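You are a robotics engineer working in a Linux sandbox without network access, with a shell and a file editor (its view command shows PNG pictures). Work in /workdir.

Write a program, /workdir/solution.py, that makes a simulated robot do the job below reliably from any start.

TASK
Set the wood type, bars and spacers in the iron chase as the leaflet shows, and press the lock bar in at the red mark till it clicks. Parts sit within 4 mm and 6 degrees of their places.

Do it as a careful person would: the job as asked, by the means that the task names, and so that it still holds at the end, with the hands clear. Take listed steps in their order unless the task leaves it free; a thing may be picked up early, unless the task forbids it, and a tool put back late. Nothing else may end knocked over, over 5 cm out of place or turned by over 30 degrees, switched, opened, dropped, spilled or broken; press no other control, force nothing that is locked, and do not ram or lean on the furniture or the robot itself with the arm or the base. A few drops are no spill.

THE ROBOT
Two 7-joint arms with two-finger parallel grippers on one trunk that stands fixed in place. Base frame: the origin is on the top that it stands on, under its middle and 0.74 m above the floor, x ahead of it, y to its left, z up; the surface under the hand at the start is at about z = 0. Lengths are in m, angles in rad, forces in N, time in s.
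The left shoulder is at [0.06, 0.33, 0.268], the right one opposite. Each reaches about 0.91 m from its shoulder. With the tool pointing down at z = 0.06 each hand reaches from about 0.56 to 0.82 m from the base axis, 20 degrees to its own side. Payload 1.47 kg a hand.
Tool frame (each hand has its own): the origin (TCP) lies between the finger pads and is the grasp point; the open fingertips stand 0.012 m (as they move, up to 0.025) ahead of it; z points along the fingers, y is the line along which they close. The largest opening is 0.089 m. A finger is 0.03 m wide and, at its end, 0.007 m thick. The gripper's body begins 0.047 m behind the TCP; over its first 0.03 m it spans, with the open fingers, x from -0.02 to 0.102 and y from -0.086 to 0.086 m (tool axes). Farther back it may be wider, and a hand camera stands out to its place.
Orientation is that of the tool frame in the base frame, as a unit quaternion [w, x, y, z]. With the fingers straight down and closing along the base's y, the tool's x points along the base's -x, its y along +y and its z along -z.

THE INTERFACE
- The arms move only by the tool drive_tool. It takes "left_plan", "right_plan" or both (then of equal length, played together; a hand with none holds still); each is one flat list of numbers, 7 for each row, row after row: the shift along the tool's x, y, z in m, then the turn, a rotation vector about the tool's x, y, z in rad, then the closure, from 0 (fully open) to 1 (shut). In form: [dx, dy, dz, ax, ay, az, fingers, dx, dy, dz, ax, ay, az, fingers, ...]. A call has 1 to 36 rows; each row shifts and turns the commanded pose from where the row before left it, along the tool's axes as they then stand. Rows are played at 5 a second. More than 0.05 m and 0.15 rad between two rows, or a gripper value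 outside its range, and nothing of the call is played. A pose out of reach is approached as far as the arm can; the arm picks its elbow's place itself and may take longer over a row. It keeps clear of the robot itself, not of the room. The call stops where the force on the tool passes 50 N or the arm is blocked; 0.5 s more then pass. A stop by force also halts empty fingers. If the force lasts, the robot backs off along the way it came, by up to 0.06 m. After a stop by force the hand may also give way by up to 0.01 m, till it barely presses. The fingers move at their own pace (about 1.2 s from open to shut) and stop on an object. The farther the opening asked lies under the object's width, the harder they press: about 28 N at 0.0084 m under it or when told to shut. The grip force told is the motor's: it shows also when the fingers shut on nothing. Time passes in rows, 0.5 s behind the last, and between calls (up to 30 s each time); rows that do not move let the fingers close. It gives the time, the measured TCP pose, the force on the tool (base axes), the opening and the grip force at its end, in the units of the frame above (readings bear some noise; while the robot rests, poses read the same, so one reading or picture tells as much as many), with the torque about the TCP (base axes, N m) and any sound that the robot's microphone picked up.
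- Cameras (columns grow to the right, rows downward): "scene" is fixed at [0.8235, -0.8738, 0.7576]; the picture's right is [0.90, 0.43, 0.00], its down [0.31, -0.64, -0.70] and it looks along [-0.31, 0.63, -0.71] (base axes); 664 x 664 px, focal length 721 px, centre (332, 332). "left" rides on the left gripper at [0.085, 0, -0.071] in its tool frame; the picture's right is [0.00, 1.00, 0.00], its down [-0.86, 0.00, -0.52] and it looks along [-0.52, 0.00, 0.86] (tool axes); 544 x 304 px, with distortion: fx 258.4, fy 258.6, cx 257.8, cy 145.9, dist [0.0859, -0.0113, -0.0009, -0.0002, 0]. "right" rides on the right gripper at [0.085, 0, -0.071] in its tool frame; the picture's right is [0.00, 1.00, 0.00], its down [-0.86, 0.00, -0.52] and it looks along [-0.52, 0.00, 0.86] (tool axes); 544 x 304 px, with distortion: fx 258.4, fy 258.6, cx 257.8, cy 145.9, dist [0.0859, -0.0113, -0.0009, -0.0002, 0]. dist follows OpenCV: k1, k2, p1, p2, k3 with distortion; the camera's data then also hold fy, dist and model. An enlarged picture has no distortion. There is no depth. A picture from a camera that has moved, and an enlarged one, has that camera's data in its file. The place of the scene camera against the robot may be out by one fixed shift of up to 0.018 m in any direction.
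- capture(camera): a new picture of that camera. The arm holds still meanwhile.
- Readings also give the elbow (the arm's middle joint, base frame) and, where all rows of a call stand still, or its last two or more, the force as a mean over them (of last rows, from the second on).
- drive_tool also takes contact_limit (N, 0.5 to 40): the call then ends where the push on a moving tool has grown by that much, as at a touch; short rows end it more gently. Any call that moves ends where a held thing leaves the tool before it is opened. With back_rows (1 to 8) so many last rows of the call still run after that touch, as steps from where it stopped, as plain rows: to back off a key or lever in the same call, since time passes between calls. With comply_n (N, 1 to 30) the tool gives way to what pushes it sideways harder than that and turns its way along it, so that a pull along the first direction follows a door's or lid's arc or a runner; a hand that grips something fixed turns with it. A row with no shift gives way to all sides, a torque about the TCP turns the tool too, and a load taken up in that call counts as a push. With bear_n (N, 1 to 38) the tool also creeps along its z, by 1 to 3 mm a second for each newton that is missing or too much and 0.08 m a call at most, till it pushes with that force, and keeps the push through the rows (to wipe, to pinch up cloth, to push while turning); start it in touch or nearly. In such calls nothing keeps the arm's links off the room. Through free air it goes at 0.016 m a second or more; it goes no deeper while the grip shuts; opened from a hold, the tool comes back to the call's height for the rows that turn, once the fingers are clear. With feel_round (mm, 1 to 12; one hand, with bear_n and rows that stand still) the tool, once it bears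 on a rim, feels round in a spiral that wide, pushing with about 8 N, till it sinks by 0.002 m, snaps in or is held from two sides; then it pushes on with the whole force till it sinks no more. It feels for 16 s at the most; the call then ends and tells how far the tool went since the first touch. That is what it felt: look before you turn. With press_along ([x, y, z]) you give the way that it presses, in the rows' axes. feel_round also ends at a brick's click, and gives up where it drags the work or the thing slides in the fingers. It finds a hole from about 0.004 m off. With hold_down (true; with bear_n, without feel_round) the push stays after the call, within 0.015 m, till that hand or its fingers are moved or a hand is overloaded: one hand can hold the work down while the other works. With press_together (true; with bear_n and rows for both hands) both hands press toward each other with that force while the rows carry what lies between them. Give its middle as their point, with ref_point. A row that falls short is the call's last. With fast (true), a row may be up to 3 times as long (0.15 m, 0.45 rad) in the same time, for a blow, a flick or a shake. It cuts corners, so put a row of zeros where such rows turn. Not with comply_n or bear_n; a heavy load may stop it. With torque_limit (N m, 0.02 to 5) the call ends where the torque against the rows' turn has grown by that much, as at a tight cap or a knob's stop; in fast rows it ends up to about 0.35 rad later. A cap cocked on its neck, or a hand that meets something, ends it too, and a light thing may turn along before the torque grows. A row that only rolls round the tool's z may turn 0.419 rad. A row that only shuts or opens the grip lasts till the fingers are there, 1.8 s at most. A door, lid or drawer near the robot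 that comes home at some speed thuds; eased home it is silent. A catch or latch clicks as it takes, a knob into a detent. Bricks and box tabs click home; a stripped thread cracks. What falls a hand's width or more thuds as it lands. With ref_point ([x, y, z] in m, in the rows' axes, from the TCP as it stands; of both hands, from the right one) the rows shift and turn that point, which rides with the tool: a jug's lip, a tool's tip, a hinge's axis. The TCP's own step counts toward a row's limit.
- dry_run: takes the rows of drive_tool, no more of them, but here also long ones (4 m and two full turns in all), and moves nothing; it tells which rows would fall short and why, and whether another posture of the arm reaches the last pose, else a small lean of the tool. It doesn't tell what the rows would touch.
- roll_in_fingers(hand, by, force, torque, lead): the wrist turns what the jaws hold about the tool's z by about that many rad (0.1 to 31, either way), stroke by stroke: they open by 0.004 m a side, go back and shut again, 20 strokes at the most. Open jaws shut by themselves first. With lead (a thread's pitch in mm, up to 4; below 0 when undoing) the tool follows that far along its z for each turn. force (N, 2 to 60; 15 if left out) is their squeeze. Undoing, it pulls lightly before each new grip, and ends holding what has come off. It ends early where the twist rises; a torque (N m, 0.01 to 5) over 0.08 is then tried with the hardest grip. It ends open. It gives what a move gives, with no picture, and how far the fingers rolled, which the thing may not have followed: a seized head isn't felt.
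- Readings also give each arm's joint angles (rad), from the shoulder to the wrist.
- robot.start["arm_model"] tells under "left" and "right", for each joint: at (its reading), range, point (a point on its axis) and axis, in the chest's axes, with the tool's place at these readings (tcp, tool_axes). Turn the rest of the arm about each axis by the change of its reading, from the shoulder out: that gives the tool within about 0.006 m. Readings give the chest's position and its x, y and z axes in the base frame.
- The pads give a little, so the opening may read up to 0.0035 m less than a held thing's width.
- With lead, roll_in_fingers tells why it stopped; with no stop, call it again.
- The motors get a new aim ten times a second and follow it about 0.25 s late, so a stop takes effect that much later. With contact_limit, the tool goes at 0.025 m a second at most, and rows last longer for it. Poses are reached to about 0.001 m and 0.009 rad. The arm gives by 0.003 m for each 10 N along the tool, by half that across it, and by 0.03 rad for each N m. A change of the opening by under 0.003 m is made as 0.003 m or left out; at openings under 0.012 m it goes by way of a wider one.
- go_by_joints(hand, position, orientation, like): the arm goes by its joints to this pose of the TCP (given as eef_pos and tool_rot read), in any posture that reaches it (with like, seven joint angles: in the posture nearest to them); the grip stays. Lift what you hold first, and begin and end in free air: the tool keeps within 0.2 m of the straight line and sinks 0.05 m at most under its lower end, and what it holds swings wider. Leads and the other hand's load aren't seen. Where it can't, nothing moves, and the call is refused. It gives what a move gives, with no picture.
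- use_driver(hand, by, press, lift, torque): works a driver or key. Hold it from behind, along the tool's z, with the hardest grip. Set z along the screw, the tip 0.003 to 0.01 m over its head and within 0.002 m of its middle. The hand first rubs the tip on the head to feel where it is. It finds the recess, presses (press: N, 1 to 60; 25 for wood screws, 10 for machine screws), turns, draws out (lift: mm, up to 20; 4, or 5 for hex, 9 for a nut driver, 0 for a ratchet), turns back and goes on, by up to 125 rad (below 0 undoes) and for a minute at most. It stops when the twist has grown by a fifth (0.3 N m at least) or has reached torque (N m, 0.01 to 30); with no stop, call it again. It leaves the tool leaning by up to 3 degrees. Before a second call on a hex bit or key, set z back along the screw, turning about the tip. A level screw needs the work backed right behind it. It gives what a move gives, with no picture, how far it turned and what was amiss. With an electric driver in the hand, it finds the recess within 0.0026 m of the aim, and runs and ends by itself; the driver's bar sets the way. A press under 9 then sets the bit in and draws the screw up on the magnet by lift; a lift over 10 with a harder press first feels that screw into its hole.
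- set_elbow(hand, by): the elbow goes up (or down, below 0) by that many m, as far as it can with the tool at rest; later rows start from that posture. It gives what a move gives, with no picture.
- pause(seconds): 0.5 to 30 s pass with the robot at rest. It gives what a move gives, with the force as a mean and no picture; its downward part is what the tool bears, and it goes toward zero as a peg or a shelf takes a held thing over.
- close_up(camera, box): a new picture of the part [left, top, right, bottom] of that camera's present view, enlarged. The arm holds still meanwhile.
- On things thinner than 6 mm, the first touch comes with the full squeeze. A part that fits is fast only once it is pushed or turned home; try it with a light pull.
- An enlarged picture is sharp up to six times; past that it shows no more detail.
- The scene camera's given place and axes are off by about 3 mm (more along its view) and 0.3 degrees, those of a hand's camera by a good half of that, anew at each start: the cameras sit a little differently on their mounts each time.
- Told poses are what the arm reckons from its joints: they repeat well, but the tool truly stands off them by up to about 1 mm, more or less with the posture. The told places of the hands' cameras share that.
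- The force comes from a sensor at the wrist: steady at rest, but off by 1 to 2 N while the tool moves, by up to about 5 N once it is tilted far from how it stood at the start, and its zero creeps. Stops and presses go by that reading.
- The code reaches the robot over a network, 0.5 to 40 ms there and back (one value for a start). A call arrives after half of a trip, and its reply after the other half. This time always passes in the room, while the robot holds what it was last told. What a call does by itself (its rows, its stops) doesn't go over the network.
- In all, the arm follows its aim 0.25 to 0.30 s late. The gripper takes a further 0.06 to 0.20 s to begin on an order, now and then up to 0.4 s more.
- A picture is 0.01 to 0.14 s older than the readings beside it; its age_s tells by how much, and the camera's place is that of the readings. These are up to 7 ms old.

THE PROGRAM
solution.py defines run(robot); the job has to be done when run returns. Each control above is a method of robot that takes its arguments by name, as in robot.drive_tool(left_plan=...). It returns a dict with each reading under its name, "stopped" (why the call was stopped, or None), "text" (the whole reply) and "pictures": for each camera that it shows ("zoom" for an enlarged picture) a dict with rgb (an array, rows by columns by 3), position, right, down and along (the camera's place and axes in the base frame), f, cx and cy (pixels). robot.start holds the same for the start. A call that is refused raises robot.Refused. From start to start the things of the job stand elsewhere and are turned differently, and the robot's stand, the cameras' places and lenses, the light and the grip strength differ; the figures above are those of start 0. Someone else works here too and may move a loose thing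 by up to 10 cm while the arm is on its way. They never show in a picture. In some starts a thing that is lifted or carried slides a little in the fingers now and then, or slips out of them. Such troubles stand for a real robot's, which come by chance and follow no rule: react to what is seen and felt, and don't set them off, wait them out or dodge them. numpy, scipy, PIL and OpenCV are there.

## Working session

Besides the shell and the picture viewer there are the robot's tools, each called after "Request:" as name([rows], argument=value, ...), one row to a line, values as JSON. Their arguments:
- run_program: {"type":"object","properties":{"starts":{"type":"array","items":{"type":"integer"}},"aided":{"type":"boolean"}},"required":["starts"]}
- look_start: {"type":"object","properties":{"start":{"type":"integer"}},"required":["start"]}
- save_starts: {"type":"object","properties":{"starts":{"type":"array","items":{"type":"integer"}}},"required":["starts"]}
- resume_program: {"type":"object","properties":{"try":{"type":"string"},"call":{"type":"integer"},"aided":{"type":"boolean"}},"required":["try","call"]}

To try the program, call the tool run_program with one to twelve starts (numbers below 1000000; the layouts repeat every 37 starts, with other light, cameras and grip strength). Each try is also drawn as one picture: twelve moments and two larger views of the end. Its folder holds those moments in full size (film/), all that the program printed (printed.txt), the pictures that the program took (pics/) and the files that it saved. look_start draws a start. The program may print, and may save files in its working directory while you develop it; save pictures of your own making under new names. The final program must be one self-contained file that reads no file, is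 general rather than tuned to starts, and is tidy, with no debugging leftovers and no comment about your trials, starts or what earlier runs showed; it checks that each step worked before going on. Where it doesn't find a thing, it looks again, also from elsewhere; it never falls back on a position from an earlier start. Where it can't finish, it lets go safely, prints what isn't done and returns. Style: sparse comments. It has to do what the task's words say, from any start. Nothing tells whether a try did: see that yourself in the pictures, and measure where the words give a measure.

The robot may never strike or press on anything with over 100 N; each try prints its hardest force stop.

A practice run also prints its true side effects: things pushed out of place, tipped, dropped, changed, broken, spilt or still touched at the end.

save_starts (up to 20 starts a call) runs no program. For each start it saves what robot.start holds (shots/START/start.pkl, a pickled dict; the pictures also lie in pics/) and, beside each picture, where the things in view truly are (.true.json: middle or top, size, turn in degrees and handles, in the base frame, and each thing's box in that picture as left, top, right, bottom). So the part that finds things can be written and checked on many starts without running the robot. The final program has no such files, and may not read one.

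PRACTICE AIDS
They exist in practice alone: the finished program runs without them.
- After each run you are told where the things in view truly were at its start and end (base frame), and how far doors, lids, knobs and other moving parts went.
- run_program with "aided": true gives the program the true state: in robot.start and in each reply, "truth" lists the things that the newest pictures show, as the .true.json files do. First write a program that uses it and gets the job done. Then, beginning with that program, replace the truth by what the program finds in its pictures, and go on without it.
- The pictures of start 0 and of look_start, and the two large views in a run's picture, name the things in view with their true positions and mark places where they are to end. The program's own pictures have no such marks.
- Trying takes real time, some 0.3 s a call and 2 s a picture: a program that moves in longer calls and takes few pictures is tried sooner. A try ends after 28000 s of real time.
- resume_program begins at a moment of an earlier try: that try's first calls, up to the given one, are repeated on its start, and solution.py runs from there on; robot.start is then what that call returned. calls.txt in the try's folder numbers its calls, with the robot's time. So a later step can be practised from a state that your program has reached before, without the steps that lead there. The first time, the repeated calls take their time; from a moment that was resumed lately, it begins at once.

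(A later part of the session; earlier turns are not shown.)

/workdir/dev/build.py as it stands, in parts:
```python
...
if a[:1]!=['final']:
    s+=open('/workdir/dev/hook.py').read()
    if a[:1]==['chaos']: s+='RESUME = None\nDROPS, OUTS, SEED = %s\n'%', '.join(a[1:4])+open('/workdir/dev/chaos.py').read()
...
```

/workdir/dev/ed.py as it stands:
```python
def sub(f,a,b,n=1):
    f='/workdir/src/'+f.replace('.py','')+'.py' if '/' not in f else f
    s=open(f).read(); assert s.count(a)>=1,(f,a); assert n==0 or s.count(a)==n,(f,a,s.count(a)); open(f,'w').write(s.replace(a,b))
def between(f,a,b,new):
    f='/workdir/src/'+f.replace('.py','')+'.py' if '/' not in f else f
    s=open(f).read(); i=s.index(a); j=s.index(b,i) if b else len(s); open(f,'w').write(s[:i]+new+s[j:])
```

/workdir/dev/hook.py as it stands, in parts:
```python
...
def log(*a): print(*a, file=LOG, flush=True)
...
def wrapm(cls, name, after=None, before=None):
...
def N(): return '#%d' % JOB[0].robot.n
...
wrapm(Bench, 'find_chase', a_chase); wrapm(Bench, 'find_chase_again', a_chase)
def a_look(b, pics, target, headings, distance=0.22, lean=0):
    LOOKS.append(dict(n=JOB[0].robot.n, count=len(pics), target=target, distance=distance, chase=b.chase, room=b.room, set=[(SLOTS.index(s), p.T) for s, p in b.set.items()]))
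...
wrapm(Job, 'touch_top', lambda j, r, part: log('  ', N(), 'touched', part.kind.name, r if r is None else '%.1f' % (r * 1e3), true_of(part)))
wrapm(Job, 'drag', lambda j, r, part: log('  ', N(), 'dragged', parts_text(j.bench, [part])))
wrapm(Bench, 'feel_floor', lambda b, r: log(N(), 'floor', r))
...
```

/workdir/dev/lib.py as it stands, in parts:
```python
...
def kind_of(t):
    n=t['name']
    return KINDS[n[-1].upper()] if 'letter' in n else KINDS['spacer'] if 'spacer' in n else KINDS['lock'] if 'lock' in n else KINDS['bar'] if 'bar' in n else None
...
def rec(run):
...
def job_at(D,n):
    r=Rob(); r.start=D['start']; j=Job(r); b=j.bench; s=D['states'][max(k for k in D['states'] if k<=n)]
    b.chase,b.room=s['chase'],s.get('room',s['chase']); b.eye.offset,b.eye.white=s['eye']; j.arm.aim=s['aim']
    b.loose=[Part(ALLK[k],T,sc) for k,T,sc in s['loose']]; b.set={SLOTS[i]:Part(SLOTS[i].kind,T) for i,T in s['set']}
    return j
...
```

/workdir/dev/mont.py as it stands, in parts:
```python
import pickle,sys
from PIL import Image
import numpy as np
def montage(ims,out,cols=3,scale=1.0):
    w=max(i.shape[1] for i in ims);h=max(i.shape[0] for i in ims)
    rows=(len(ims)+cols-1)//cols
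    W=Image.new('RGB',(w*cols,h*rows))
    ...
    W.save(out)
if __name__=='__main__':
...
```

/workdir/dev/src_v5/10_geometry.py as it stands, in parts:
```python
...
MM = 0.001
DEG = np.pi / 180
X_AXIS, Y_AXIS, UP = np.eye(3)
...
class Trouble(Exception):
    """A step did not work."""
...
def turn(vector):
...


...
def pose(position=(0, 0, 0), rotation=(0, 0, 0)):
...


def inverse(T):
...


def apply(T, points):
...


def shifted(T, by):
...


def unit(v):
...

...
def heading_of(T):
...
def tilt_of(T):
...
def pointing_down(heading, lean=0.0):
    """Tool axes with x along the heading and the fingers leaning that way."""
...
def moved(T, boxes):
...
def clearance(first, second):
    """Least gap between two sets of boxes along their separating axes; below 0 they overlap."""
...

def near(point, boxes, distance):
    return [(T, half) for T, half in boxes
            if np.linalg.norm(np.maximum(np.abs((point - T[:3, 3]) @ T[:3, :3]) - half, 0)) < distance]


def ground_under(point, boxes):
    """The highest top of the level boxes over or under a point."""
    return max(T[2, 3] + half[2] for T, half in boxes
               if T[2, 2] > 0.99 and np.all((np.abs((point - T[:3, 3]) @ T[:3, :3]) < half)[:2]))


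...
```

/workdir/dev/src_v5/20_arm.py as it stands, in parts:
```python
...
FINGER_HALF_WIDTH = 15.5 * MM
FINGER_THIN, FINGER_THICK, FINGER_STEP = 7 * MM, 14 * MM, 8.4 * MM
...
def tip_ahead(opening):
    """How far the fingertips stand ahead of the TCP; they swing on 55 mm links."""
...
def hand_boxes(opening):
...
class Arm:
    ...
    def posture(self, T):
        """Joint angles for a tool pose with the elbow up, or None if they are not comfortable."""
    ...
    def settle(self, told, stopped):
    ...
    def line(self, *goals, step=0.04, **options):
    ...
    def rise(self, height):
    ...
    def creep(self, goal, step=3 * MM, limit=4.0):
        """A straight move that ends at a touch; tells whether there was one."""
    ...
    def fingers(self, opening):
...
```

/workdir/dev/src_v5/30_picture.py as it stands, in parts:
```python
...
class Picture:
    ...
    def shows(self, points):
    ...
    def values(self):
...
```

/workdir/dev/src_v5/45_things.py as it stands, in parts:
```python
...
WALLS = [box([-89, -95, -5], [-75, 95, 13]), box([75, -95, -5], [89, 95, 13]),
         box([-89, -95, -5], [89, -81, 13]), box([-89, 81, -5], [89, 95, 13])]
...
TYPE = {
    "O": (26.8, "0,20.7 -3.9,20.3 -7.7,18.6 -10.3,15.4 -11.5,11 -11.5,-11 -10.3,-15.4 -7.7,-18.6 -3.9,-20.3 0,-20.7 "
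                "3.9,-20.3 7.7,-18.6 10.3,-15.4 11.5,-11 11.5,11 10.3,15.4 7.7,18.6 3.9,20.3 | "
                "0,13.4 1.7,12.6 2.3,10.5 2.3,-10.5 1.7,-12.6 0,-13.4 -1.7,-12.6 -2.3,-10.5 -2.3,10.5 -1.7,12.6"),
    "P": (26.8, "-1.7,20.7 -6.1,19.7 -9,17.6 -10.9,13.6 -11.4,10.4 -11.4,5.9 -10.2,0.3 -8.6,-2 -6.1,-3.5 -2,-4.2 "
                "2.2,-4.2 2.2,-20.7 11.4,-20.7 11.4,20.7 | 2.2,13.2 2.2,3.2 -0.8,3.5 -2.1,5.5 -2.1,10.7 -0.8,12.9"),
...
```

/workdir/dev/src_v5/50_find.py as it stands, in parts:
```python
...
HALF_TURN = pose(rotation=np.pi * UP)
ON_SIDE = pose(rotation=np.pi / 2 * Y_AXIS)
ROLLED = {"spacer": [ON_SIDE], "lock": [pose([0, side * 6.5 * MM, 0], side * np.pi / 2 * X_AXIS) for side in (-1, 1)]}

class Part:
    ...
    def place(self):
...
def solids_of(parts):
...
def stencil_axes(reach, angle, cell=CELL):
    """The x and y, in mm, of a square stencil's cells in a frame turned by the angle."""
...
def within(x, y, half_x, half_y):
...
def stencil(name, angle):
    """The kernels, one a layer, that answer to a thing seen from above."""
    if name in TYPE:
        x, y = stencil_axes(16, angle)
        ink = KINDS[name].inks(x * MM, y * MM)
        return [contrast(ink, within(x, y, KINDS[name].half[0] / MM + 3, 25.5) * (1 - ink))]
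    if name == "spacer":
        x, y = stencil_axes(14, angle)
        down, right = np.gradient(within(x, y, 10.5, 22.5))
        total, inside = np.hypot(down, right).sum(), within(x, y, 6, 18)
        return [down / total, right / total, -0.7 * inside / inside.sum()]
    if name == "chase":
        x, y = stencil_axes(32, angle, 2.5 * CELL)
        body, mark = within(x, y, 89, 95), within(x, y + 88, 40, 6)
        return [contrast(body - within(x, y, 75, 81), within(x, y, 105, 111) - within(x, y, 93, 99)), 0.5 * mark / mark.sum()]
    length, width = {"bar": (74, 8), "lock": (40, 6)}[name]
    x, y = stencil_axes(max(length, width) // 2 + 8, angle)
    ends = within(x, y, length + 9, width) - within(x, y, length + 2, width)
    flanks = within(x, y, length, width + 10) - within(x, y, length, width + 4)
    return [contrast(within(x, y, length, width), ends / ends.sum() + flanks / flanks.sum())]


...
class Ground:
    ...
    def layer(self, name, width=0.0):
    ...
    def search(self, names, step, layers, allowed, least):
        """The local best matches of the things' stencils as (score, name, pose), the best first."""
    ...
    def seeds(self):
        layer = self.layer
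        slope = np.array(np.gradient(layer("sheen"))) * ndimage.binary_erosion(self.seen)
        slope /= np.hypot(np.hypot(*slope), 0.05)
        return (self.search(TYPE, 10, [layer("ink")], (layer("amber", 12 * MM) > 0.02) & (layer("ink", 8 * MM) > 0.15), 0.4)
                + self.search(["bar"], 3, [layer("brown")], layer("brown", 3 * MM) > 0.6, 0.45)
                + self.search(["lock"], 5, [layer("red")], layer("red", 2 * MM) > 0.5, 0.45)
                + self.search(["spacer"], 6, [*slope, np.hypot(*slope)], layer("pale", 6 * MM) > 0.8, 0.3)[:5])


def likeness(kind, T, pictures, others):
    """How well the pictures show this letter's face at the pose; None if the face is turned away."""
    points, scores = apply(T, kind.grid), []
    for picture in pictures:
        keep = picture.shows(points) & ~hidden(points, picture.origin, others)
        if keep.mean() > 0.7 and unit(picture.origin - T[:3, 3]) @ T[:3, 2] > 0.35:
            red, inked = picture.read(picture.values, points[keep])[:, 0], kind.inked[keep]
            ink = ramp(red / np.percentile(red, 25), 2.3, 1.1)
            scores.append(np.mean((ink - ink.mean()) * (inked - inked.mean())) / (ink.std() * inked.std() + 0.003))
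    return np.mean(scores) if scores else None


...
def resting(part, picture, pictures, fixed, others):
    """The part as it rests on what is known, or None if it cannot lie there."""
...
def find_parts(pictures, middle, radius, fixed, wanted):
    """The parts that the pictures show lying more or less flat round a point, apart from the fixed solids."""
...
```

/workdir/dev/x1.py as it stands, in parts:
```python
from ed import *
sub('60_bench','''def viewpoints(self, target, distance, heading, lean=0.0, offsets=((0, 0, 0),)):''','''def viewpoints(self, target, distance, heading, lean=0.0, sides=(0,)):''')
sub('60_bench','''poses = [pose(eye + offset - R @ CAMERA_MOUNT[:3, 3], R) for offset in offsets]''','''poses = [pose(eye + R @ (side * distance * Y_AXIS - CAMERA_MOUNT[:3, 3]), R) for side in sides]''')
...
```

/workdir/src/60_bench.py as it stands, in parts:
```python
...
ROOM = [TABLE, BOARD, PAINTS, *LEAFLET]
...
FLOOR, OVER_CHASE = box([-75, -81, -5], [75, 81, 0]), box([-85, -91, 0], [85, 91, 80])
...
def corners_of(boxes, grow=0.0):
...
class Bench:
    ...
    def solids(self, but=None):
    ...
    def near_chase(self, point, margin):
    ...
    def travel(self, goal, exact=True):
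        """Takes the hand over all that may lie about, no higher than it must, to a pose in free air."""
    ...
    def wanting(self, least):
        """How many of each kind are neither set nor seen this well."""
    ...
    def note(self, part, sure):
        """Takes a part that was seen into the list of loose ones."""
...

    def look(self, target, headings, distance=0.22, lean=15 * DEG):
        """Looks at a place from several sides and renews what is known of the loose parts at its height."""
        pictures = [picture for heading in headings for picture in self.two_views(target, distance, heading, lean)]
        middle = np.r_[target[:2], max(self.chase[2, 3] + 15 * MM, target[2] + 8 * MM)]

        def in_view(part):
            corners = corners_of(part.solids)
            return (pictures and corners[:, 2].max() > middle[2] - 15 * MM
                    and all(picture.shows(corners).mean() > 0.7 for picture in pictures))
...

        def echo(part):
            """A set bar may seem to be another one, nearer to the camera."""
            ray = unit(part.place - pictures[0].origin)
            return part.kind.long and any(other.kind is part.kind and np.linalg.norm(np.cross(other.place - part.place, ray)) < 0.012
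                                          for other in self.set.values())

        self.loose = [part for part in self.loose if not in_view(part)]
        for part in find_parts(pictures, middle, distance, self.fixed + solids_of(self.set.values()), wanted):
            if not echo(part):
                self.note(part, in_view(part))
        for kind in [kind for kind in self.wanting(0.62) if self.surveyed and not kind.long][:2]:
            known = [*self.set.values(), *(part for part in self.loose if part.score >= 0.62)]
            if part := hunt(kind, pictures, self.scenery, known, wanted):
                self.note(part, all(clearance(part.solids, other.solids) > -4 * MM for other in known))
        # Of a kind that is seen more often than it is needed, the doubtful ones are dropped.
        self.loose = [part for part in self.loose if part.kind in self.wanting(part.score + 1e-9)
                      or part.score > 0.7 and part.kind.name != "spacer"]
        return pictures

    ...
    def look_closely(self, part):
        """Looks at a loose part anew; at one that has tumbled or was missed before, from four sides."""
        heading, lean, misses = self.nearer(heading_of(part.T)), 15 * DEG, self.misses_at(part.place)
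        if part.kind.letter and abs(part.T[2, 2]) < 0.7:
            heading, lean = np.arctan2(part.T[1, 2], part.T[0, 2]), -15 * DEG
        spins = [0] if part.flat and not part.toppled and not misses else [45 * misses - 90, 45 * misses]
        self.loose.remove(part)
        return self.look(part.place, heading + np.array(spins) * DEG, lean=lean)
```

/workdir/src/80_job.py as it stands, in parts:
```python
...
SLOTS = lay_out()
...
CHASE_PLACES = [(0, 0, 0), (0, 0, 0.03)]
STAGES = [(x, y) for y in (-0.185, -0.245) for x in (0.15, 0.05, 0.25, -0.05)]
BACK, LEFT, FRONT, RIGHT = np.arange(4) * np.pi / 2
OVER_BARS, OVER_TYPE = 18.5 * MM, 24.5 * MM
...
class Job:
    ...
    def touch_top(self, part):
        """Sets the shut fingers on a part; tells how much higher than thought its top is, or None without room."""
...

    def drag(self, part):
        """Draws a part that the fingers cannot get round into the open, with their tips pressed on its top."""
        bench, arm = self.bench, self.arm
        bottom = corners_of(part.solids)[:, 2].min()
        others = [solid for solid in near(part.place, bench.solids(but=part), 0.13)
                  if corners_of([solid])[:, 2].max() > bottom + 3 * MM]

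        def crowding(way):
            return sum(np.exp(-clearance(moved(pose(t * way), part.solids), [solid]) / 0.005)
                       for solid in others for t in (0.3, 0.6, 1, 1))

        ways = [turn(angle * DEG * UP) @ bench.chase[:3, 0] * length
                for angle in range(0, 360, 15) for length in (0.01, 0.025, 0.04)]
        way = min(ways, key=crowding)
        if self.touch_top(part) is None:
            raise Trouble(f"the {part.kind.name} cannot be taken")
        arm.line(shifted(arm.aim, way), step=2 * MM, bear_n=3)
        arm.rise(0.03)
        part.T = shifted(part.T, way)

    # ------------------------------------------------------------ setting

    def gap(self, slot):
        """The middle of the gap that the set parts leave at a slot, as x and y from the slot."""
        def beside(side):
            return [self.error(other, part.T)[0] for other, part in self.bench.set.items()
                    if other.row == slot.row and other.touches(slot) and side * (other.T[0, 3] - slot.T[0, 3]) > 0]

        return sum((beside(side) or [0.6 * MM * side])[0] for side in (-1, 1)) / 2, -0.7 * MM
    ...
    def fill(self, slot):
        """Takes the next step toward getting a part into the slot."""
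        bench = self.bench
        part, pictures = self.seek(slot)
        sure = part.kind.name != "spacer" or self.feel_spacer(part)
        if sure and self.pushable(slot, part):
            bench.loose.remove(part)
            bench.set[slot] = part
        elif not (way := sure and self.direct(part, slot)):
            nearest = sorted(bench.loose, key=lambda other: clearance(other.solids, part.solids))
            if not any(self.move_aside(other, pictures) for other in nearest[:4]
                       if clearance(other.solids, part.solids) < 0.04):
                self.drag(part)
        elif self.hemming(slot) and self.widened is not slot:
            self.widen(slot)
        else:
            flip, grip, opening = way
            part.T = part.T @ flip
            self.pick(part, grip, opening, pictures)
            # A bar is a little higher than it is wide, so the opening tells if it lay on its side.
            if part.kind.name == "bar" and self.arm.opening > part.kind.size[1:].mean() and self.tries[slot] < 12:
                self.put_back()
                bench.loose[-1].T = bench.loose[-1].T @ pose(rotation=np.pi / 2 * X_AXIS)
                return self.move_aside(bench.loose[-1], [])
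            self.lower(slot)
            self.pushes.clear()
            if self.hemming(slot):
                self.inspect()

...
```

View /workdir/dev/o.png

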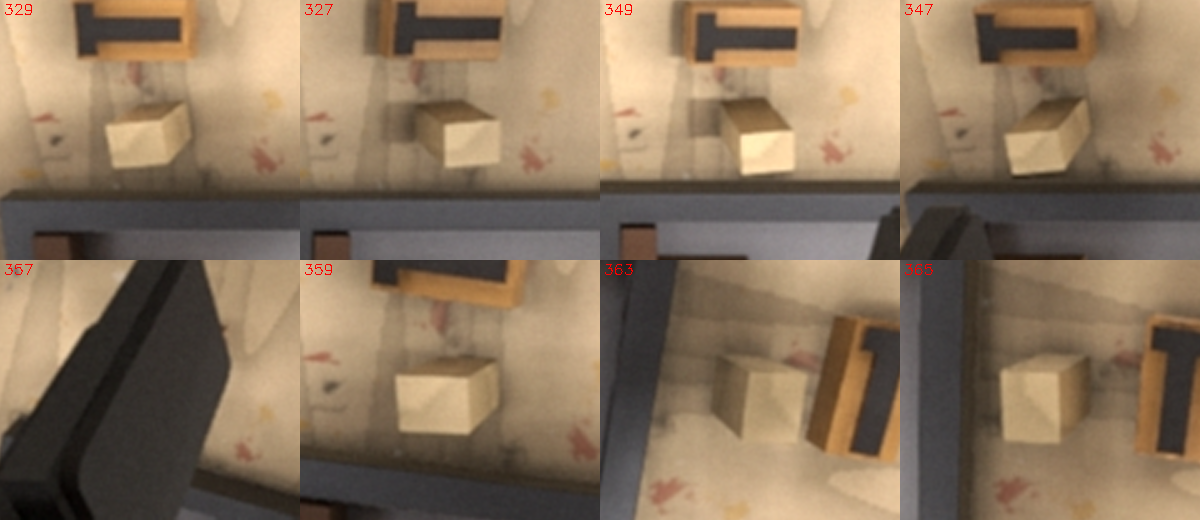

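```bash
cd /workdir/dev; sed -n '/#73[0-9]/,$p' ../runs/028_start42/log.txt | cut -c1-260 | head -48; cat t6.py
```

```text
   #732 pushed 14 back [-0.5  0.8] opening 33
   #736 inspect 15/15 ba(-0.4,0.9,-0.3|0.58) ba(-0.0,1.8,-0.0|0.94) TRUE-EST [0.4 0.2 0.1] yaw 0 tilt 0 
#740 t=1328 SLOT 15 lock(224,-112,6 t0 0.67) loose 1 TRUE-EST [ 0.1  0.7 -0.2] yaw 0 tilt 0
   #746 picked lock open 38 width 12.0 read 12.1 lean 0 TRUE-EST [-0.1  0.1 -0.2] yaw 0 tilt 0
   #748 held [0. 0. 0.] [0. 0. 0.] 0.78 TRUE-EST [-0.  -0.2 -0.1] yaw 0 tilt 0
      #753 drive cont=3.0 row 6 touch  [0.8, -0.2, 0.1]
      #755 drive cont=4.0 row 3 touch  [0.5, -0.2, -0.1]
   #755 lower TROUBLE the lock met something in the chase
      #758 drive cont=3.0 row 13 touch  [-0.1, 0.5, 0.6]
   #760 released [ 250.9 -244.    -3. ] [ 0.  -0.4 -0.2]
   #760 staged [ 250. -245.   -3.] [0. 0. 0.]
#764 round [ -0.4 -69.4   0.1] 1 lock(250,-245,-3 t0 1.00)
   #769 inspect 15/15 ba(-0.4,0.9,-0.3|0.48) ba(-0.4,1.8,0.1|0.91) TRUE-EST [ 0.3 -0.5  0.1] yaw 0 tilt 0 
#769 recovered
#773 t=1386 SLOT 15 lock(251,-244,-3 t0 0.68) loose 1 TRUE-EST [-0.6 -0.1 -0.2] yaw 0 tilt 0
   #779 picked lock open 38 width 12.0 read 12.1 lean 0 TRUE-EST [ 0.   0.3 -0.2] yaw 0 tilt 0
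   #781 held [0. 0. 0.] [0. 0. 0.] 0.76 TRUE-EST [ 0.7 -0.  -1.6] yaw -0 tilt 0
      #784 drive cont=3.0 row 3 touch  [-0.4, 1.1, 0.3]
      #785 drive cont=4.0 row 1 touch  [0.3, 0.3, -1.0]
      #786 drive cont=3.0 row 6 touch  [0.6, -0.1, -0.5]
      #787 drive cont=4.0 row 3 touch  [2.3, 1.3, 0.0]
      #788 drive cont=4.0 row 3 touch  [4.1, 1.2, -1.6]
   #788 lower TROUBLE the lock met something in the chase
      #792 drive cont=3.0 row 13 touch  [0.7, 0.8, 0.3]
   #794 released [ 250.9 -245.6   -2.3] [-0.3  0.   0.1]
   #794 staged [ 250. -245.   -3.] [0. 0. 0.]
      #796 go_by    [0.6, 0.2, -0.5]
#799 round [ -0.2 -70.5   0.1] 1 lock(250,-245,-3 t0 1.00)
   #803 inspect 15/15 ba(-0.4,0.9,-0.3|0.41) ba(-0.4,1.9,0.0|0.91) TRUE-EST [0.6 0.2 0.1] yaw 0 tilt 0 
#803 recovered
#807 t=1444 SLOT 15 lock(251,-246,-3 t0 0.70) loose 1 TRUE-EST [ 0.5  0.6 -0.2] yaw 0 tilt 0
   #813 picked lock open 38 width 12.0 read 12.1 lean 0 TRUE-EST [ 0.8  0.5 -0.2] yaw 0 tilt 0
   #815 held [0. 0. 0.] [0. 0. 0.] 0.76 TRUE-EST [0.4 0.6 0.1] yaw 0 tilt 0
   #824 released [-0.4  0.4  2. ] [-0.  -0.5  0.1]
   #828 inspect 16/16 ba(-0.4,0.7,-0.0|0.94) sp(-0.9,0.8,0.3|0.96) N(-0.8,1.2,0.1|0.93) E(-1.0,0.8,0.3|0.92) P(-1.3,0.8,0.3|0.95) O(-1.5,0.8,-0.3|0.93) sp(-1.2,1.0,-0.2|0.96) ba(-0.4,0.9,-0.3|0.42) O(-0.4,1.6,0.1|0.96) I(-0.8,1.5,0.1|0.98) D(-1.1,1.5,0.1|0.97)
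      #831 drive cont=3.0 row 24 touch  [0.1, 0.5, 0.4]
   #831 touched lock -1.2 TRUE-EST [ 0.7  0.5 -1.5] yaw 0 tilt 0
      #832 drive bear=10   [-3.5, 1.4, 10.9]
      #833 drive bear=18   [-6.6, 1.7, 17.9]
      #834 drive bear=25  ['heard: snap'] [-11.1, 1.9, 24.3]
   #839 inspect 16/16 ba(-0.4,0.7,-0.1|0.95) sp(-0.9,0.9,0.3|0.97) N(-0.8,1.3,0.1|0.94) E(-1.1,1.0,0.1|0.93) P(-1.3,0.7,0.3|0.95) O(-1.5,0.7,-0.1|0.93) sp(-1.1,0.8,-0.2|0.97) ba(-0.4,0.9,-0.3|0.42) O(-0.5,1.6,0.2|0.97) I(-0.9,1.4,0.1|0.99) D(-1.2,1.4,0.1|0.97)
real 1524 s
from lib import *
cal=pickle.load(open('/workdir/dev/cal3.pkl','rb')); fits=pickle.load(open('/workdir/dev/fits.pkl','rb'))
from d1 import report
_t=tumbled; CNT=[0]
import lib
def tt(*a):
    CNT[0]+=1; return _t(*a)
lib.tumbled=tt
for run in RUNS:
    eye=Eye(); D,P=load(run,eye); C,eye.offset=cal[run]; eye.balance(P[0]); t=time.time(); CNT[0]=0
    V=[p for p in P if p.tag=='sur']
    parts=find_parts(V,apply(C,[0,0,.015]),0.5,moved(C,ROOM)+moved(C,[FLOOR,*WALLS]),lambda x:apply(inverse(C),x)[...,1]<0.2)
    print(run[-7:],len(parts),'%.1fs'%(time.time()-t),'blocks',CNT[0]); sc=report(parts,fits[run]); print('      min %.2f med %.2f'%(min(sc),np.median(sc)))
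    for p in parts:
        if p.toppled: print('     toppled',p.kind.name,p.kind.size,p.place,p.T[:3,2],p.score)
```

```bash
cd /workdir/dev; python3 - <<'E'
from ed import *
sub('50_find','''ON_SIDE = pose(rotation=np.pi / 2 * Y_AXIS)
''','''ON_SIDE, ON_END = pose(rotation=np.pi / 2 * Y_AXIS), pose(rotation=np.pi / 2 * X_AXIS)
''')
sub('50_find','''    if name == "spacer":
        x, y = stencil_axes(14, angle)
        down, right = np.gradient(within(x, y, 10.5, 22.5))
        total, inside = np.hypot(down, right).sum(), within(x, y, 6, 18)
''','''    if name in ("spacer", "spacer's end"):
        x, y = stencil_axes(14, angle)
        half = np.array((10.5, 22.5) if name == "spacer" else (11.5, 9.3))
        down, right = np.gradient(within(x, y, *half))
        total, inside = np.hypot(down, right).sum(), within(x, y, *half - 4.5)
''')
between('50_find','''        return (self.search(TYPE, 10''','''

def likeness''','''        inked = (layer("amber", 12 * MM) > 0.02) & (layer("ink", 8 * MM) > 0.15)
        pale = [*slope, np.hypot(*slope)], layer("pale", 6 * MM) > 0.8, 0.3
        seeds = (self.search(TYPE, 10, [layer("ink")], inked, 0.4)
                 + self.search(["bar"], 3, [layer("brown")], layer("brown", 3 * MM) > 0.6, 0.45)
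                 + self.search(["lock"], 5, [layer("red")], layer("red", 2 * MM) > 0.5, 0.45)
                 + self.search(["spacer"], 6, *pale)[:5])
        for score, _, top in self.search(["spacer's end"], 10, *pale)[:2]:
            ray = self.picture.origin - top[:3, 3]
            seeds.append((score - 0.5, "spacer", shifted(top, ray * 25 * MM / ray[2]) @ ON_END))
        return seeds
''')
sub('60_bench','''    def look(self, target, headings, distance=0.22, lean=15 * DEG):''','''    def look(self, target, headings, distance=0.22, lean=15 * DEG, expected=None):''')
sub('60_bench','''        for kind in [kind for kind in self.wanting(0.62)''','''        if expected and expected.kind in self.wanting(0.62) and pictures:
            others = self.solids()
            part = settle(expected.kind, expected.T, pictures, others)
            if part := resting(part, pictures[0], pictures, self.fixed + solids_of(self.set.values()), others):
                self.note(part, False)
        for kind in [kind for kind in self.wanting(0.62)''')
sub('60_bench','lean=lean)\n','lean=lean, expected=part)\n')
sub('/workdir/dev/hook.py','distance=0.22, lean=0)','distance=0.22, lean=0, expected=None)')
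E
cat > n9.py <<'E'
# detector regression on recorded looks: n9.py RUNPREFIX.. ; false parts and misses
from lib import *
import os, multiprocessing as mp
cv2.setNumThreads(1)
EVERY=int(os.environ.get('EVERY',3))
def go(run):
    R,P,S,D=rec(os.path.basename(run)); out=[]; tot=miss=0; t0=time.time(); cnt=0
    for L in D['looks'][::EVERY]:
        if not L['count']: continue
        pics=[P[i] for i in sorted(P) if i<=L['n']][-L['count']:]; TR=[t for p in pics for t in p.truth or [] if kind_of(t)]
        fixed=moved(L['room'],ROOM)+moved(L['chase'],[FLOOR,*WALLS])+solids_of(Part(SLOTS[i].kind,T) for i,T in L['set'])
        target=L['target']; middle=np.r_[target[:2],max(L['chase'][2,3]+15*MM,target[2]+8*MM)]; cnt+=1
        found=find_parts(pics,middle,L['distance'],fixed,lambda x:(apply(inverse(L['room']),x)[...,1]<0.18)&(np.abs(x-middle).max(-1)<L['distance']))
        for p in found:
            d=min([np.linalg.norm(t['centre']-p.place) for t in TR if kind_of(t) is p.kind] or [9]); tot+=1
            end=p.kind.name=='spacer' and abs(p.T[2,1])>0.7
            if (d>0.006 and p.score>0.6 and all(q.shows(p.place[None])[0] for q in pics)) or end: out.append('%d %s%s%s t%.0f %.2f d%.0f'%(L['n'],p.kind.name,' END' if end else '',np.round(apply(inverse(L['room']),p.place)*1e3).astype(int),tilt_of(p.T)/DEG,p.score,d*1e3))
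        for p in pics:
            for a in ('layers','values','free','rays'): p.__dict__.pop(a,0)
    return '%s looks %d parts %d %.1fs: %s'%(os.path.basename(run),cnt,tot,(time.time()-t0)/cnt,'; '.join(out))
runs=[r for a in sys.argv[1:] for r in sorted(glob.glob('/workdir/runs/%s*'%a))]
with mp.Pool(2) as p:
    for s in p.imap(go,runs): print(s,flush=True)
E
export OMP_NUM_THREADS=1 OPENBLAS_NUM_THREADS=1; EVERY=2 timeout 570 python3 n9.py 028_start39 026 028_start50
```

```text
028_start39 looks 24 parts 110 2.1s: 337 bar[-221  -37    4] t0 0.68 d9; 353 bar[-221  -88    4] t0 0.75 d9; 365 spacer END[119  25  18] t90 0.82 d1; 408 spacer END[120  25  17] t90 0.89 d1; 428 spacer END[119  25  18] t90 0.81 d1
026_start38 looks 17 parts 68 1.3s: 54 I[-266  114    5] t3 0.81 d76; 54 I[-275  105    7] t3 0.86 d67; 265 bar[299 -26   4] t0 0.70 d10; 519 lock[ 265 -126   11] t70 0.86 d9
026_start40 looks 11 parts 50 1.4s: 43 P[305  50   7] t0 0.65 d466; 103 U[380  65   7] t0 0.73 d9000; 145 O[-356  -28    7] t0 0.61 d140
026_start44 looks 14 parts 56 1.3s: 137 I[-246   13    7] t0 0.65 d55; 270 bar[-259  -46    4] t0 0.74 d15
026_start47 looks 12 parts 52 1.8s: 44 I[311  21   7] t0 0.85 d585; 167 I[-222   32    7] t0 0.68 d54; 465 bar[ 0 73 26] t0 0.66 d17
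026_start51 looks 11 parts 44 1.3s: 199 bar[-206  -88    4] t0 0.78 d24
026_start52 looks 15 parts 55 1.5s: 145 I[-229   97    7] t0 0.68 d120
028_start50 looks 22 parts 91 1.6s: 43 spacer[-364  -51    5] t90 0.74 d539; 116 bar[217 -38   4] t0 0.70 d12; 557 O[222 118   7] t0 0.71 d199; 604 spacer END[-209 -103   36] t91 0.88 d207
```

```bash
cd /workdir/dev; python3 - <<'E'
from ed import *
between('60_bench','''        if expected and expected.kind''','''        for kind in [kind for kind in self.wanting(0.62)''','''        if expected and pictures and expected.kind in self.wanting(0.62):
            part = resting(settle(expected.kind, expected.T, pictures, self.solids()), pictures[0], pictures, fixed, self.solids())
            if part and part.score > 0.62:
                self.note(part, False)
''')
sub('60_bench','''        for part in find_parts(pictures, middle, distance, self.fixed + solids_of(self.set.values()), wanted):
''','''        fixed = self.fixed + solids_of(self.set.values())
        for part in find_parts(pictures, middle, distance, fixed, wanted):
''')
E
python3 build.py chaos 7 0 2
```

```text
2056 lines
```

Request:
run_program(starts=[39,37,54,55], aided=true)

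```text
start 39: the program ran to its end; ended at 1445 s after 824 calls; force stops 0; side effects: none; picture: runs/029_start39/film.png
truly, at the start (base frame, m): furniture bar middle [0.331, -0.249, 0.018], turned -45.0 degrees; blank spacer middle [0.673, -0.409, 0.018], turned -22.0 degrees; poster letter o middle [0.822, -0.552, 0.021], turned 51.0 degrees; poster letter p middle [0.437, -0.289, 0.021], turned 120.0 degrees; poster letter e middle [0.349, -0.045, 0.021], turned 17.0 degrees; poster letter n middle [0.79, -0.59, 0.021], turned -123.0 degrees; blank spacer middle [0.703, -0.525, 0.018], turned -39.0 degrees; furniture bar middle [0.663, -0.564, 0.018], turned 128.0 degrees; poster letter s middle [0.483, -0.196, 0.021], turned -47.0 degrees; poster letter t middle [0.655, -0.477, 0.021], turned -45.0 degrees; poster letter u middle [0.312, -0.101, 0.021], turned 97.0 degrees; poster letter d middle [0.771, -0.485, 0.021], turned -67.0 degrees; poster letter i middle [0.31, -0.182, 0.021], turned 47.0 degrees; poster letter o middle [0.394, -0.223, 0.021], turned 29.0 degrees; furniture bar middle [0.295, -0.285, 0.018], turned -45.0 degrees; lock bar middle [0.62, -0.61, 0.02], turned -45.0 degrees
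truly, at the end (base frame, m): furniture bar middle [0.528, -0.377, 0.023], turned -45.0 degrees; blank spacer middle [0.504, -0.31, 0.023], turned -45.0 degrees; poster letter o middle [0.463, -0.356, 0.026], turned -45.0 degrees; poster letter p middle [0.557, -0.363, 0.026], turned -45.0 degrees; poster letter e middle [0.539, -0.345, 0.026], turned -45.0 degrees; poster letter n middle [0.521, -0.327, 0.026], turned -45.0 degrees; blank spacer middle [0.593, -0.399, 0.023], turned -45.0 degrees; furniture bar middle [0.571, -0.334, 0.023], turned 135.0 degrees; poster letter s middle [0.548, -0.441, 0.026], turned -45.0 degrees; poster letter t middle [0.529, -0.422, 0.026], turned -45.0 degrees; poster letter u middle [0.511, -0.404, 0.026], turned -45.0 degrees; poster letter d middle [0.492, -0.385, 0.026], turned -45.0 degrees; poster letter i middle [0.477, -0.37, 0.026], turned 135.0 degrees; poster letter o middle [0.576, -0.382, 0.026], turned -45.0 degrees; furniture bar middle [0.485, -0.421, 0.023], turned 135.0 degrees; lock bar middle [0.47, -0.435, 0.025], turned -45.0 degrees
The forme is set and the lock bar has clicked.

start 37: the program ran to its end; ended at 1378 s after 806 calls; force stops 0; side effects: none; picture: runs/029_start37/film.png
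truly, at the start (base frame, m): furniture bar middle [0.331, -0.178, 0.018], turned -45.0 degrees; blank spacer middle [0.696, -0.371, 0.018], turned -145.0 degrees; poster letter o middle [0.811, -0.46, 0.021], turned -123.0 degrees; poster letter p middle [0.442, -0.162, 0.021], turned 179.0 degrees; poster letter e middle [0.375, -0.059, 0.021], turned -102.0 degrees; poster letter n middle [0.769, -0.525, 0.021], turned -48.0 degrees; blank spacer middle [0.703, -0.454, 0.018], turned -39.0 degrees; furniture bar middle [0.656, -0.503, 0.018], turned -45.0 degrees; poster letter s middle [0.506, -0.129, 0.021], turned 88.0 degrees; poster letter t middle [0.645, -0.423, 0.021], turned 84.0 degrees; poster letter u middle [0.435, -0.077, 0.021], turned -41.0 degrees; poster letter d middle [0.757, -0.4, 0.021], turned -42.0 degrees; poster letter i middle [0.298, -0.034, 0.021], turned 137.0 degrees; poster letter o middle [0.368, -0.139, 0.021], turned -168.0 degrees; furniture bar middle [0.315, -0.244, 0.018], turned 131.0 degrees; lock bar middle [0.608, -0.553, 0.02], turned -62.0 degrees
truly, at the end (base frame, m): furniture bar middle [0.528, -0.307, 0.023], turned -45.0 degrees; blank spacer middle [0.504, -0.24, 0.023], turned -45.0 degrees; poster letter o middle [0.463, -0.285, 0.026], turned 135.0 degrees; poster letter p middle [0.558, -0.293, 0.026], turned -45.0 degrees; poster letter e middle [0.54, -0.275, 0.026], turned -45.0 degrees; poster letter n middle [0.522, -0.257, 0.026], turned -44.0 degrees; blank spacer middle [0.594, -0.33, 0.023], turned -45.0 degrees; furniture bar middle [0.571, -0.263, 0.023], turned -45.0 degrees; poster letter s middle [0.548, -0.37, 0.026], turned -45.0 degrees; poster letter t middle [0.53, -0.351, 0.026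], turned -45.0 degrees; poster letter u middle [0.511, -0.333, 0.026], turned -45.0 degrees; poster letter d middle [0.492, -0.314, 0.026], turned -45.0 degrees; poster letter i middle [0.478, -0.3, 0.026], turned 135.0 degrees; poster letter o middle [0.577, -0.312, 0.026], turned 135.0 degrees; furniture bar middle [0.485, -0.35, 0.023], turned 135.0 degrees; lock bar middle [0.471, -0.364, 0.025], turned -45.0 degrees
The forme is set and the lock bar has clicked.

start 54: the program ran to its end; ended at 1839 s after 1021 calls; force stops 0; side effects: none; picture: runs/029_start54/film.png
truly, at the start (base frame, m): furniture bar middle [0.402, -0.249, 0.018], turned -45.0 degrees; blank spacer middle [0.745, -0.413, 0.018], turned -93.0 degrees; poster letter o middle [0.892, -0.523, 0.021], turned -122.0 degrees; poster letter p middle [0.495, -0.229, 0.021], turned -74.0 degrees; poster letter e middle [0.401, -0.049, 0.021], turned 134.0 degrees; poster letter n middle [0.827, -0.6, 0.021], turned -29.0 degrees; blank spacer middle [0.752, -0.523, 0.018], turned -53.0 degrees; furniture bar middle [0.727, -0.574, 0.018], turned -45.0 degrees; poster letter s middle [0.544, -0.201, 0.021], turned -138.0 degrees; poster letter t middle [0.725, -0.477, 0.021], turned -45.0 degrees; poster letter u middle [0.436, -0.095, 0.021], turned 131.0 degrees; poster letter d middle [0.828, -0.47, 0.021], turned -42.0 degrees; poster letter i middle [0.341, -0.12, 0.021], turned -32.0 degrees; poster letter o middle [0.416, -0.174, 0.021], turned -161.0 degrees; furniture bar middle [0.333, -0.305, 0.017], turned -71.0 degrees; lock bar middle [0.674, -0.588, 0.02], turned -35.0 degrees
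truly, at the end (base frame, m): furniture bar middle [0.516, -0.317, 0.018], turned -134.0 degrees; blank spacer middle [0.574, -0.311, 0.023], turned -45.0 degrees; poster letter o middle [0.532, -0.357, 0.026], turned -45.0 degrees; poster letter p middle [0.627, -0.363, 0.026], turned -45.0 degrees; poster letter e middle [0.609, -0.346, 0.026], turned -45.0 degrees; poster letter n middle [0.592, -0.328, 0.026], turned -45.0 degrees; blank spacer middle [0.664, -0.399, 0.023], turned 135.0 degrees; furniture bar middle [0.642, -0.334, 0.023], turned -45.0 degrees; poster letter s middle [0.618, -0.442, 0.026], turned -45.0 degrees; poster letter t middle [0.599, -0.423, 0.026], turned -45.0 degrees; poster letter u middle [0.581, -0.405, 0.026], turned -45.0 degrees; poster letter d middle [0.562, -0.386, 0.026], turned -45.0 degrees; poster letter i middle [0.547, -0.371, 0.026], turned -45.0 degrees; poster letter o middle [0.646, -0.383, 0.026], turned 135.0 degrees; furniture bar middle [0.598, -0.378, 0.023], turned -45.0 degrees; lock bar middle [0.674, -0.588, 0.02], turned -35.0 degrees
Stopped: a step failed again and again.
Not done: the bar (part 15) is not in its place; the lock (part 16) is not in its place; the lock bar has not clicked.

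start 55: the program ran to its end; ended at 1623 s after 912 calls; force stops 0; side effects: none; picture: runs/029_start55/film.png
truly, at the start (base frame, m): furniture bar middle [0.331, -0.249, 0.018], turned -45.0 degrees; blank spacer middle [0.709, -0.422, 0.018], turned -47.0 degrees; poster letter o middle [0.805, -0.518, 0.021], turned -53.0 degrees; poster letter p middle [0.456, -0.258, 0.021], turned -139.0 degrees; poster letter e middle [0.337, -0.047, 0.021], turned -158.0 degrees; poster letter n middle [0.752, -0.59, 0.021], turned -56.0 degrees; blank spacer middle [0.7, -0.539, 0.018], turned -66.0 degrees; furniture bar middle [0.656, -0.574, 0.018], turned -45.0 degrees; poster letter s middle [0.45, -0.168, 0.021], turned 138.0 degrees; poster letter t middle [0.655, -0.477, 0.021], turned -45.0 degrees; poster letter u middle [0.286, -0.129, 0.021], turned 139.0 degrees; poster letter d middle [0.753, -0.458, 0.021], turned 124.0 degrees; poster letter i middle [0.371, -0.132, 0.021], turned 144.0 degrees; poster letter o middle [0.38, -0.202, 0.021], turned -45.0 degrees; furniture bar middle [0.274, -0.308, 0.018], turned 169.0 degrees; lock bar middle [0.62, -0.61, 0.02], turned -45.0 degrees
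truly, at the end (base frame, m): furniture bar middle [0.484, -0.42, 0.023], turned -45.0 degrees; blank spacer middle [0.504, -0.311, 0.023], turned 135.0 degrees; poster letter o middle [0.463, -0.356, 0.026], turned -45.0 degrees; poster letter p middle [0.557, -0.363, 0.026], turned -45.0 degrees; poster letter e middle [0.539, -0.346, 0.026], turned -45.0 degrees; poster letter n middle [0.522, -0.328, 0.026], turned -45.0 degrees; blank spacer middle [0.594, -0.4, 0.023], turned -45.0 degrees; furniture bar middle [0.571, -0.334, 0.023], turned -45.0 degrees; poster letter s middle [0.548, -0.441, 0.026], turned -45.0 degrees; poster letter t middle [0.53, -0.423, 0.026], turned -45.0 degrees; poster letter u middle [0.511, -0.404, 0.026], turned -45.0 degrees; poster letter d middle [0.492, -0.385, 0.026], turned -45.0 degrees; poster letter i middle [0.477, -0.37, 0.026], turned -45.0 degrees; poster letter o middle [0.576, -0.383, 0.026], turned 134.0 degrees; furniture bar middle [0.528, -0.378, 0.023], turned -45.0 degrees; lock bar middle [0.47, -0.435, 0.025], turned -45.0 degrees
The forme is set and the lock bar has clicked.
```

```bash
cd /workdir/dev; grep -v '^      #' ../runs/029_start54/log.txt | sed -n '/SLOT 14/,$p' | sed 's/ \(lock\|bar\)(.*loose/ &/' | cut -c1-170 | head -42
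```

```text
#702 t=1192 SLOT 14  bar(-105,-4,4 t0 0.81) loose 2 TRUE-EST [0.3 0.6 0.3] yaw 0 tilt 180
   #705 touched bar -0.1 TRUE-EST [0.3 0.6 0.3] yaw 0 tilt 180
   #707 dragged bar(-145,-4,4 t0 0.81)
#715 t=1219 SLOT 14  bar(-105,-4,4 t0 0.77) loose 2 TRUE-EST [-0.   0.9  0.3] yaw 0 tilt 180
   #718 touched bar -0.4 TRUE-EST [-0.   0.9  0.3] yaw 0 tilt 180
   #720 dragged bar(-145,-4,4 t0 0.77)
#728 t=1245 SLOT 14  bar(-104,-4,4 t0 0.78) loose 2 TRUE-EST [0.5 0.  0.3] yaw 0 tilt 180
   #731 touched bar -0.1 TRUE-EST [0.5 0.  0.3] yaw 0 tilt 180
   #733 dragged bar(-144,-4,4 t0 0.78)
#741 t=1270 SLOT 14  bar(-104,-4,4 t0 0.79) loose 2 TRUE-EST [ 0.4 -0.2  0.3] yaw 0 tilt 180
   #744 touched bar -0.2 TRUE-EST [ 0.4 -0.2  0.3] yaw 0 tilt 180
   #746 dragged bar(-144,-4,4 t0 0.79)
#754 t=1296 SLOT 14  bar(-104,-4,4 t0 0.78) loose 2 TRUE-EST [-0.   0.   0.3] yaw 0 tilt 180
   #757 touched bar -0.2 TRUE-EST [-0.   0.   0.3] yaw 0 tilt 180
   #759 dragged bar(-144,-4,4 t0 0.78)
#767 t=1322 SLOT 14  bar(-104,-4,4 t0 0.80) loose 2 TRUE-EST [-0.1  0.   0.3] yaw 0 tilt 180
   #770 touched bar -0.2 TRUE-EST [-0.1  0.   0.3] yaw 0 tilt 180
   #772 dragged bar(-144,-4,4 t0 0.80)
#780 t=1348 SLOT 14  bar(-103,-4,4 t0 0.81) loose 2 TRUE-EST [-0.4 -0.2  0.3] yaw 0 tilt 180
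   #783 touched bar -0.2 TRUE-EST [-0.4 -0.2  0.3] yaw 0 tilt 180
   #785 dragged bar(-143,-4,4 t0 0.81)
#793 t=1374 SLOT 14  bar(-103,-4,4 t0 0.78) loose 2 TRUE-EST [0.1 0.9 0.3] yaw 0 tilt 180
   #796 touched bar -0.0 TRUE-EST [0.1 0.9 0.3] yaw 0 tilt 180
   #798 dragged bar(-143,-4,4 t0 0.78)
#806 t=1400 SLOT 14  bar(-103,-4,4 t0 0.77) loose 2 TRUE-EST [0.  0.8 0.3] yaw 0 tilt 180
   #809 touched bar -0.1 TRUE-EST [0.  0.8 0.3] yaw 0 tilt 180
   #811 dragged bar(-143,-4,4 t0 0.77)
#819 t=1427 SLOT 14  bar(-103,-4,4 t0 0.77) loose 2 TRUE-EST [-0.   0.7  0.3] yaw 0 tilt 180
   #822 touched bar -0.0 TRUE-EST [-0.   0.7  0.3] yaw 0 tilt 180
   #824 dragged bar(-143,-4,4 t0 0.77)
#832 t=1452 SLOT 14  bar(-103,-4,4 t0 0.76) loose 2 TRUE-EST [-0.1  0.8  0.3] yaw 0 tilt 180
   #835 touched bar -0.1 TRUE-EST [-0.1  0.8  0.3] yaw 0 tilt 180
   #837 dragged bar(-143,-4,4 t0 0.76)
#845 t=1479 SLOT 14  bar(-103,-4,4 t0 0.77) loose 2 TRUE-EST [0.2 0.1 0.3] yaw 0 tilt 180
   #848 touched bar -0.3 TRUE-EST [0.2 0.1 0.3] yaw 0 tilt 180
   #850 dragged bar(-143,-4,4 t0 0.77)
#858 t=1504 SLOT 14  bar(-103,-4,4 t0 0.74) loose 2 TRUE-EST [0.2 0.1 0.3] yaw 0 tilt 180
   #861 touched bar -0.1 TRUE-EST [0.2 0.1 0.3] yaw 0 tilt 180
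   #863 dragged bar(-143,-4,4 t0 0.74)
#871 t=1530 SLOT 14  bar(-103,-4,4 t0 0.72) loose 2 TRUE-EST [ 0.4 -0.1  0.3] yaw 0 tilt 180
   #874 touched bar -0.1 TRUE-EST [ 0.4 -0.1  0.3] yaw 0 tilt 180
   #876 dragged bar(-143,-4,4 t0 0.72)
```

```bash
cd /workdir/dev; python3 - <<'E'
from ed import *
between('10_geometry','def near(point','def ground_under','''def distance_to(point, solid):
    T, half = solid
    return np.linalg.norm(np.maximum(np.abs((point - T[:3, 3]) @ T[:3, :3]) - half, 0))


def near(point, boxes, distance):
    return [solid for solid in boxes if distance_to(point, solid) < distance]


''')
between('80_job','    def drag(self','    # ------------------------------------------------------------ setting','''    def dislodge(self, part):
        """Moves a part that the fingers cannot get round into the open, by a push or with their tips on its top."""
        bench, arm = self.bench, self.arm
        ways = ways_out(bench, part)
        pushes = [(way, tool) for way in ways if (tool := pushing_pose(bench, part, way)) is not None]
        options = pushes[:2] + [(way, None) for way in ways[:1]]
        way, tool = options[self.tries["dislodging"] % len(options)] if options else (None, None)
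        self.tries["dislodging"] += 1
        if tool is not None:
            arm.fingers(0)
            bench.travel(shifted(tool, 0.035 * UP))
            if not arm.creep(tool):
                arm.creep(shifted(tool, way), 2 * MM, 5.0)
        elif way is not None and self.touch_top(part) is not None:
            arm.line(shifted(arm.aim, way), step=2 * MM, bear_n=3)
        else:
            raise Trouble(f"the {part.kind.name} cannot be taken")
        arm.rise(0.03)
        part.T = shifted(part.T, way)

''')
sub('80_job','self.drag(part)','self.dislodge(part)')
open('/workdir/src/70_grips.py','a').write('''

def ways_out(bench, part):
    """Level shifts along a part's sides that would give the fingers more room at it, the best first."""
    bottom, length = corners_of(part.solids)[:, 2].min(), part.T[:3, part.kind.half.argmax()]
    others = [solid for solid in near(part.place, bench.solids(but=part), 0.2)
              if corners_of([solid])[:, 2].max() > bottom + 3 * MM]
    holds = part.place + np.outer([-0.055, 0, 0.055], length) * part.kind.long

    def crowding(way):
        blocked = sum(max(-clearance(moved(pose(t * way), part.solids), others), 0) for t in (0.3, 0.6, 1))
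        tight = min(sum(np.exp(-distance_to(hold + way, solid) / 0.012) for solid in others) for hold in holds)
        remote = np.linalg.norm(part.place + way - apply(bench.room, [*STAGES[0], 0]))
        return blocked / 0.005 + tight + 0.5 * remote + 0.3 * np.linalg.norm(way)

    headings = np.arctan2(length[1], length[0]) + np.arange(4) * np.pi / 2
    ways = [turn(heading * UP)[:, 0] * distance for heading in headings for distance in (0.012, 0.025, 0.04, 0.06)]
    return sorted((way for way in ways if crowding(way) < crowding(0 * way)), key=crowding)


def pushing_pose(bench, part, way):
    """Where the shut fingers find room behind a part to push it that way, or None."""
    corners, solids = corners_of(part.solids), near(part.place, bench.solids(but=part), 0.25)
    heading, behind = np.arctan2(way[1], way[0]), np.max((part.place - corners) @ unit(way)) + 2 * MM
    for tips in np.arange(corners[:, 2].min() + 4 * MM, corners[:, 2].max() - 2 * MM, 1.5 * MM):
        flat = FINGER_THICK if tips + FINGER_STEP < corners[:, 2].max() else FINGER_THIN
        for spin, half in ((90, flat), (-90, flat), (0, FINGER_HALF_WIDTH), (180, FINGER_HALF_WIDTH)):
            place = np.r_[part.place[:2], tips + tip_ahead(0)] - (behind + half) * unit(way)
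            start = pose(place, pointing_down(heading + spin * DEG))
            if all(clearance(moved(T, hand_boxes(0)), solids) > MM and bench.arm.posture(T) is not None
                   for T in (start, shifted(start, way))):
                return start
    return None
''')
sub('80_job','''STAGES = [(x, y) for y in (-0.185, -0.245) for x in (0.15, 0.05, 0.25, -0.05)]
''','')
sub('60_bench','''SIGHT = ''','''STAGES = [(x, y) for y in (-0.185, -0.245) for x in (0.15, 0.05, 0.25, -0.05)]
SIGHT = ''')
sub('/workdir/dev/hook.py',"wrapm(Job, 'drag', lambda j, r, part: log('  ', N(), 'dragged',","wrapm(Job, 'dislodge', lambda j, r, part: log('  ', N(), 'dragged',")
E
cat > q1.py <<'E'
from lib import *
for run,n,name in (('029_start54',703,'bar'),('028_start42',602,'U'),('021_start19',257,'spacer')):
    R,P,S,D=rec(run); j=job_at(D,n+8 if name=='U' else n); b=j.bench
    parts=[p for p in b.loose if p.kind.name==name and b.near_chase(p.place,0.04)]
    if name=='U': parts[0].T=shifted(parts[0].T,b.room[:3,:3]@[-.018,.017,0])
    if not parts: print(run,'none',[k for k in D['states']][:9]); continue
    part=parts[0]; print(run,apply(inverse(b.room),part.place)*1e3); t=time.time()
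    for way in ways_out(b,part)[:7]:
        T=pushing_pose(b,part,way); print('  ',way@b.room[:3,:3]*1e3,None if T is None else (apply(inverse(b.room),T[:3,3])*1e3-[0,0,tip_ahead(0)*1e3],round((heading_of(T)-heading_of(b.room))/DEG)))
    print('%.1fs'%(time.time()-t),[k for k in D['states'] if abs(k-n)<20])
E
python3 q1.py
```

```text
029_start54 [-104.78   -3.85    3.51]
   [-60.    -0.77   0.  ] None
   [-40.    -0.51   0.  ] None
   [-25.    -0.32   0.  ] None
   [-12.    -0.15   0.  ] None
   [  0.77 -60.     0.  ] (array([-105.95,   87.64,   -0.99]), -89)
   [-0.77 60.    0.  ] (array([-103.62,  -95.34,    6.51]), 91)
   [  0.32 -25.     0.  ] (array([-105.93,   86.14,   -0.99]), 1)
0.2s [688, 698, 707, 720]
028_start42 [ 16.93 -24.24  13.47]
   [  5.37 -24.42   0.  ] (array([10.16,  6.52, 19.12]), 12)
   [  2.58 -11.72   0.  ] (array([10.16,  6.52, 19.12]), 12)
   [11.72  2.58  0.  ] None
0.2s [593, 606]
021_start19 [60.37 28.21 10.56]
   [  0.88 -59.99   0.  ] None
   [  0.59 -40.     0.  ] None
   [  0.37 -25.     0.  ] None
   [  0.18 -12.     0.  ] None
0.2s [252, 266]
```

```bash
cd /workdir/dev; python3 - <<'E'
from ed import *
sub('70_grips','np.arange(corners[:, 2].min() + 4 * MM, corners[:, 2].max() - 2 * MM, 1.5 * MM)','np.linspace(corners[:, 2].min() + 4 * MM, corners[:, 2].max() - 2.3 * MM, 10)')
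sub('70_grips','for T in (start, shifted(start, way))):','for T in (start, shifted(start, way / 2), shifted(start, way))):')
E
python3 q1.py | tail -6; python3 build.py 029_start54 698
```

```text
021_start19 [60.37 28.21 10.56]
   [  0.88 -59.99   0.  ] None
   [  0.59 -40.     0.  ] None
   [  0.37 -25.     0.  ] None
   [  0.18 -12.     0.  ] None
0.2s [252, 266]
2045 lines
```

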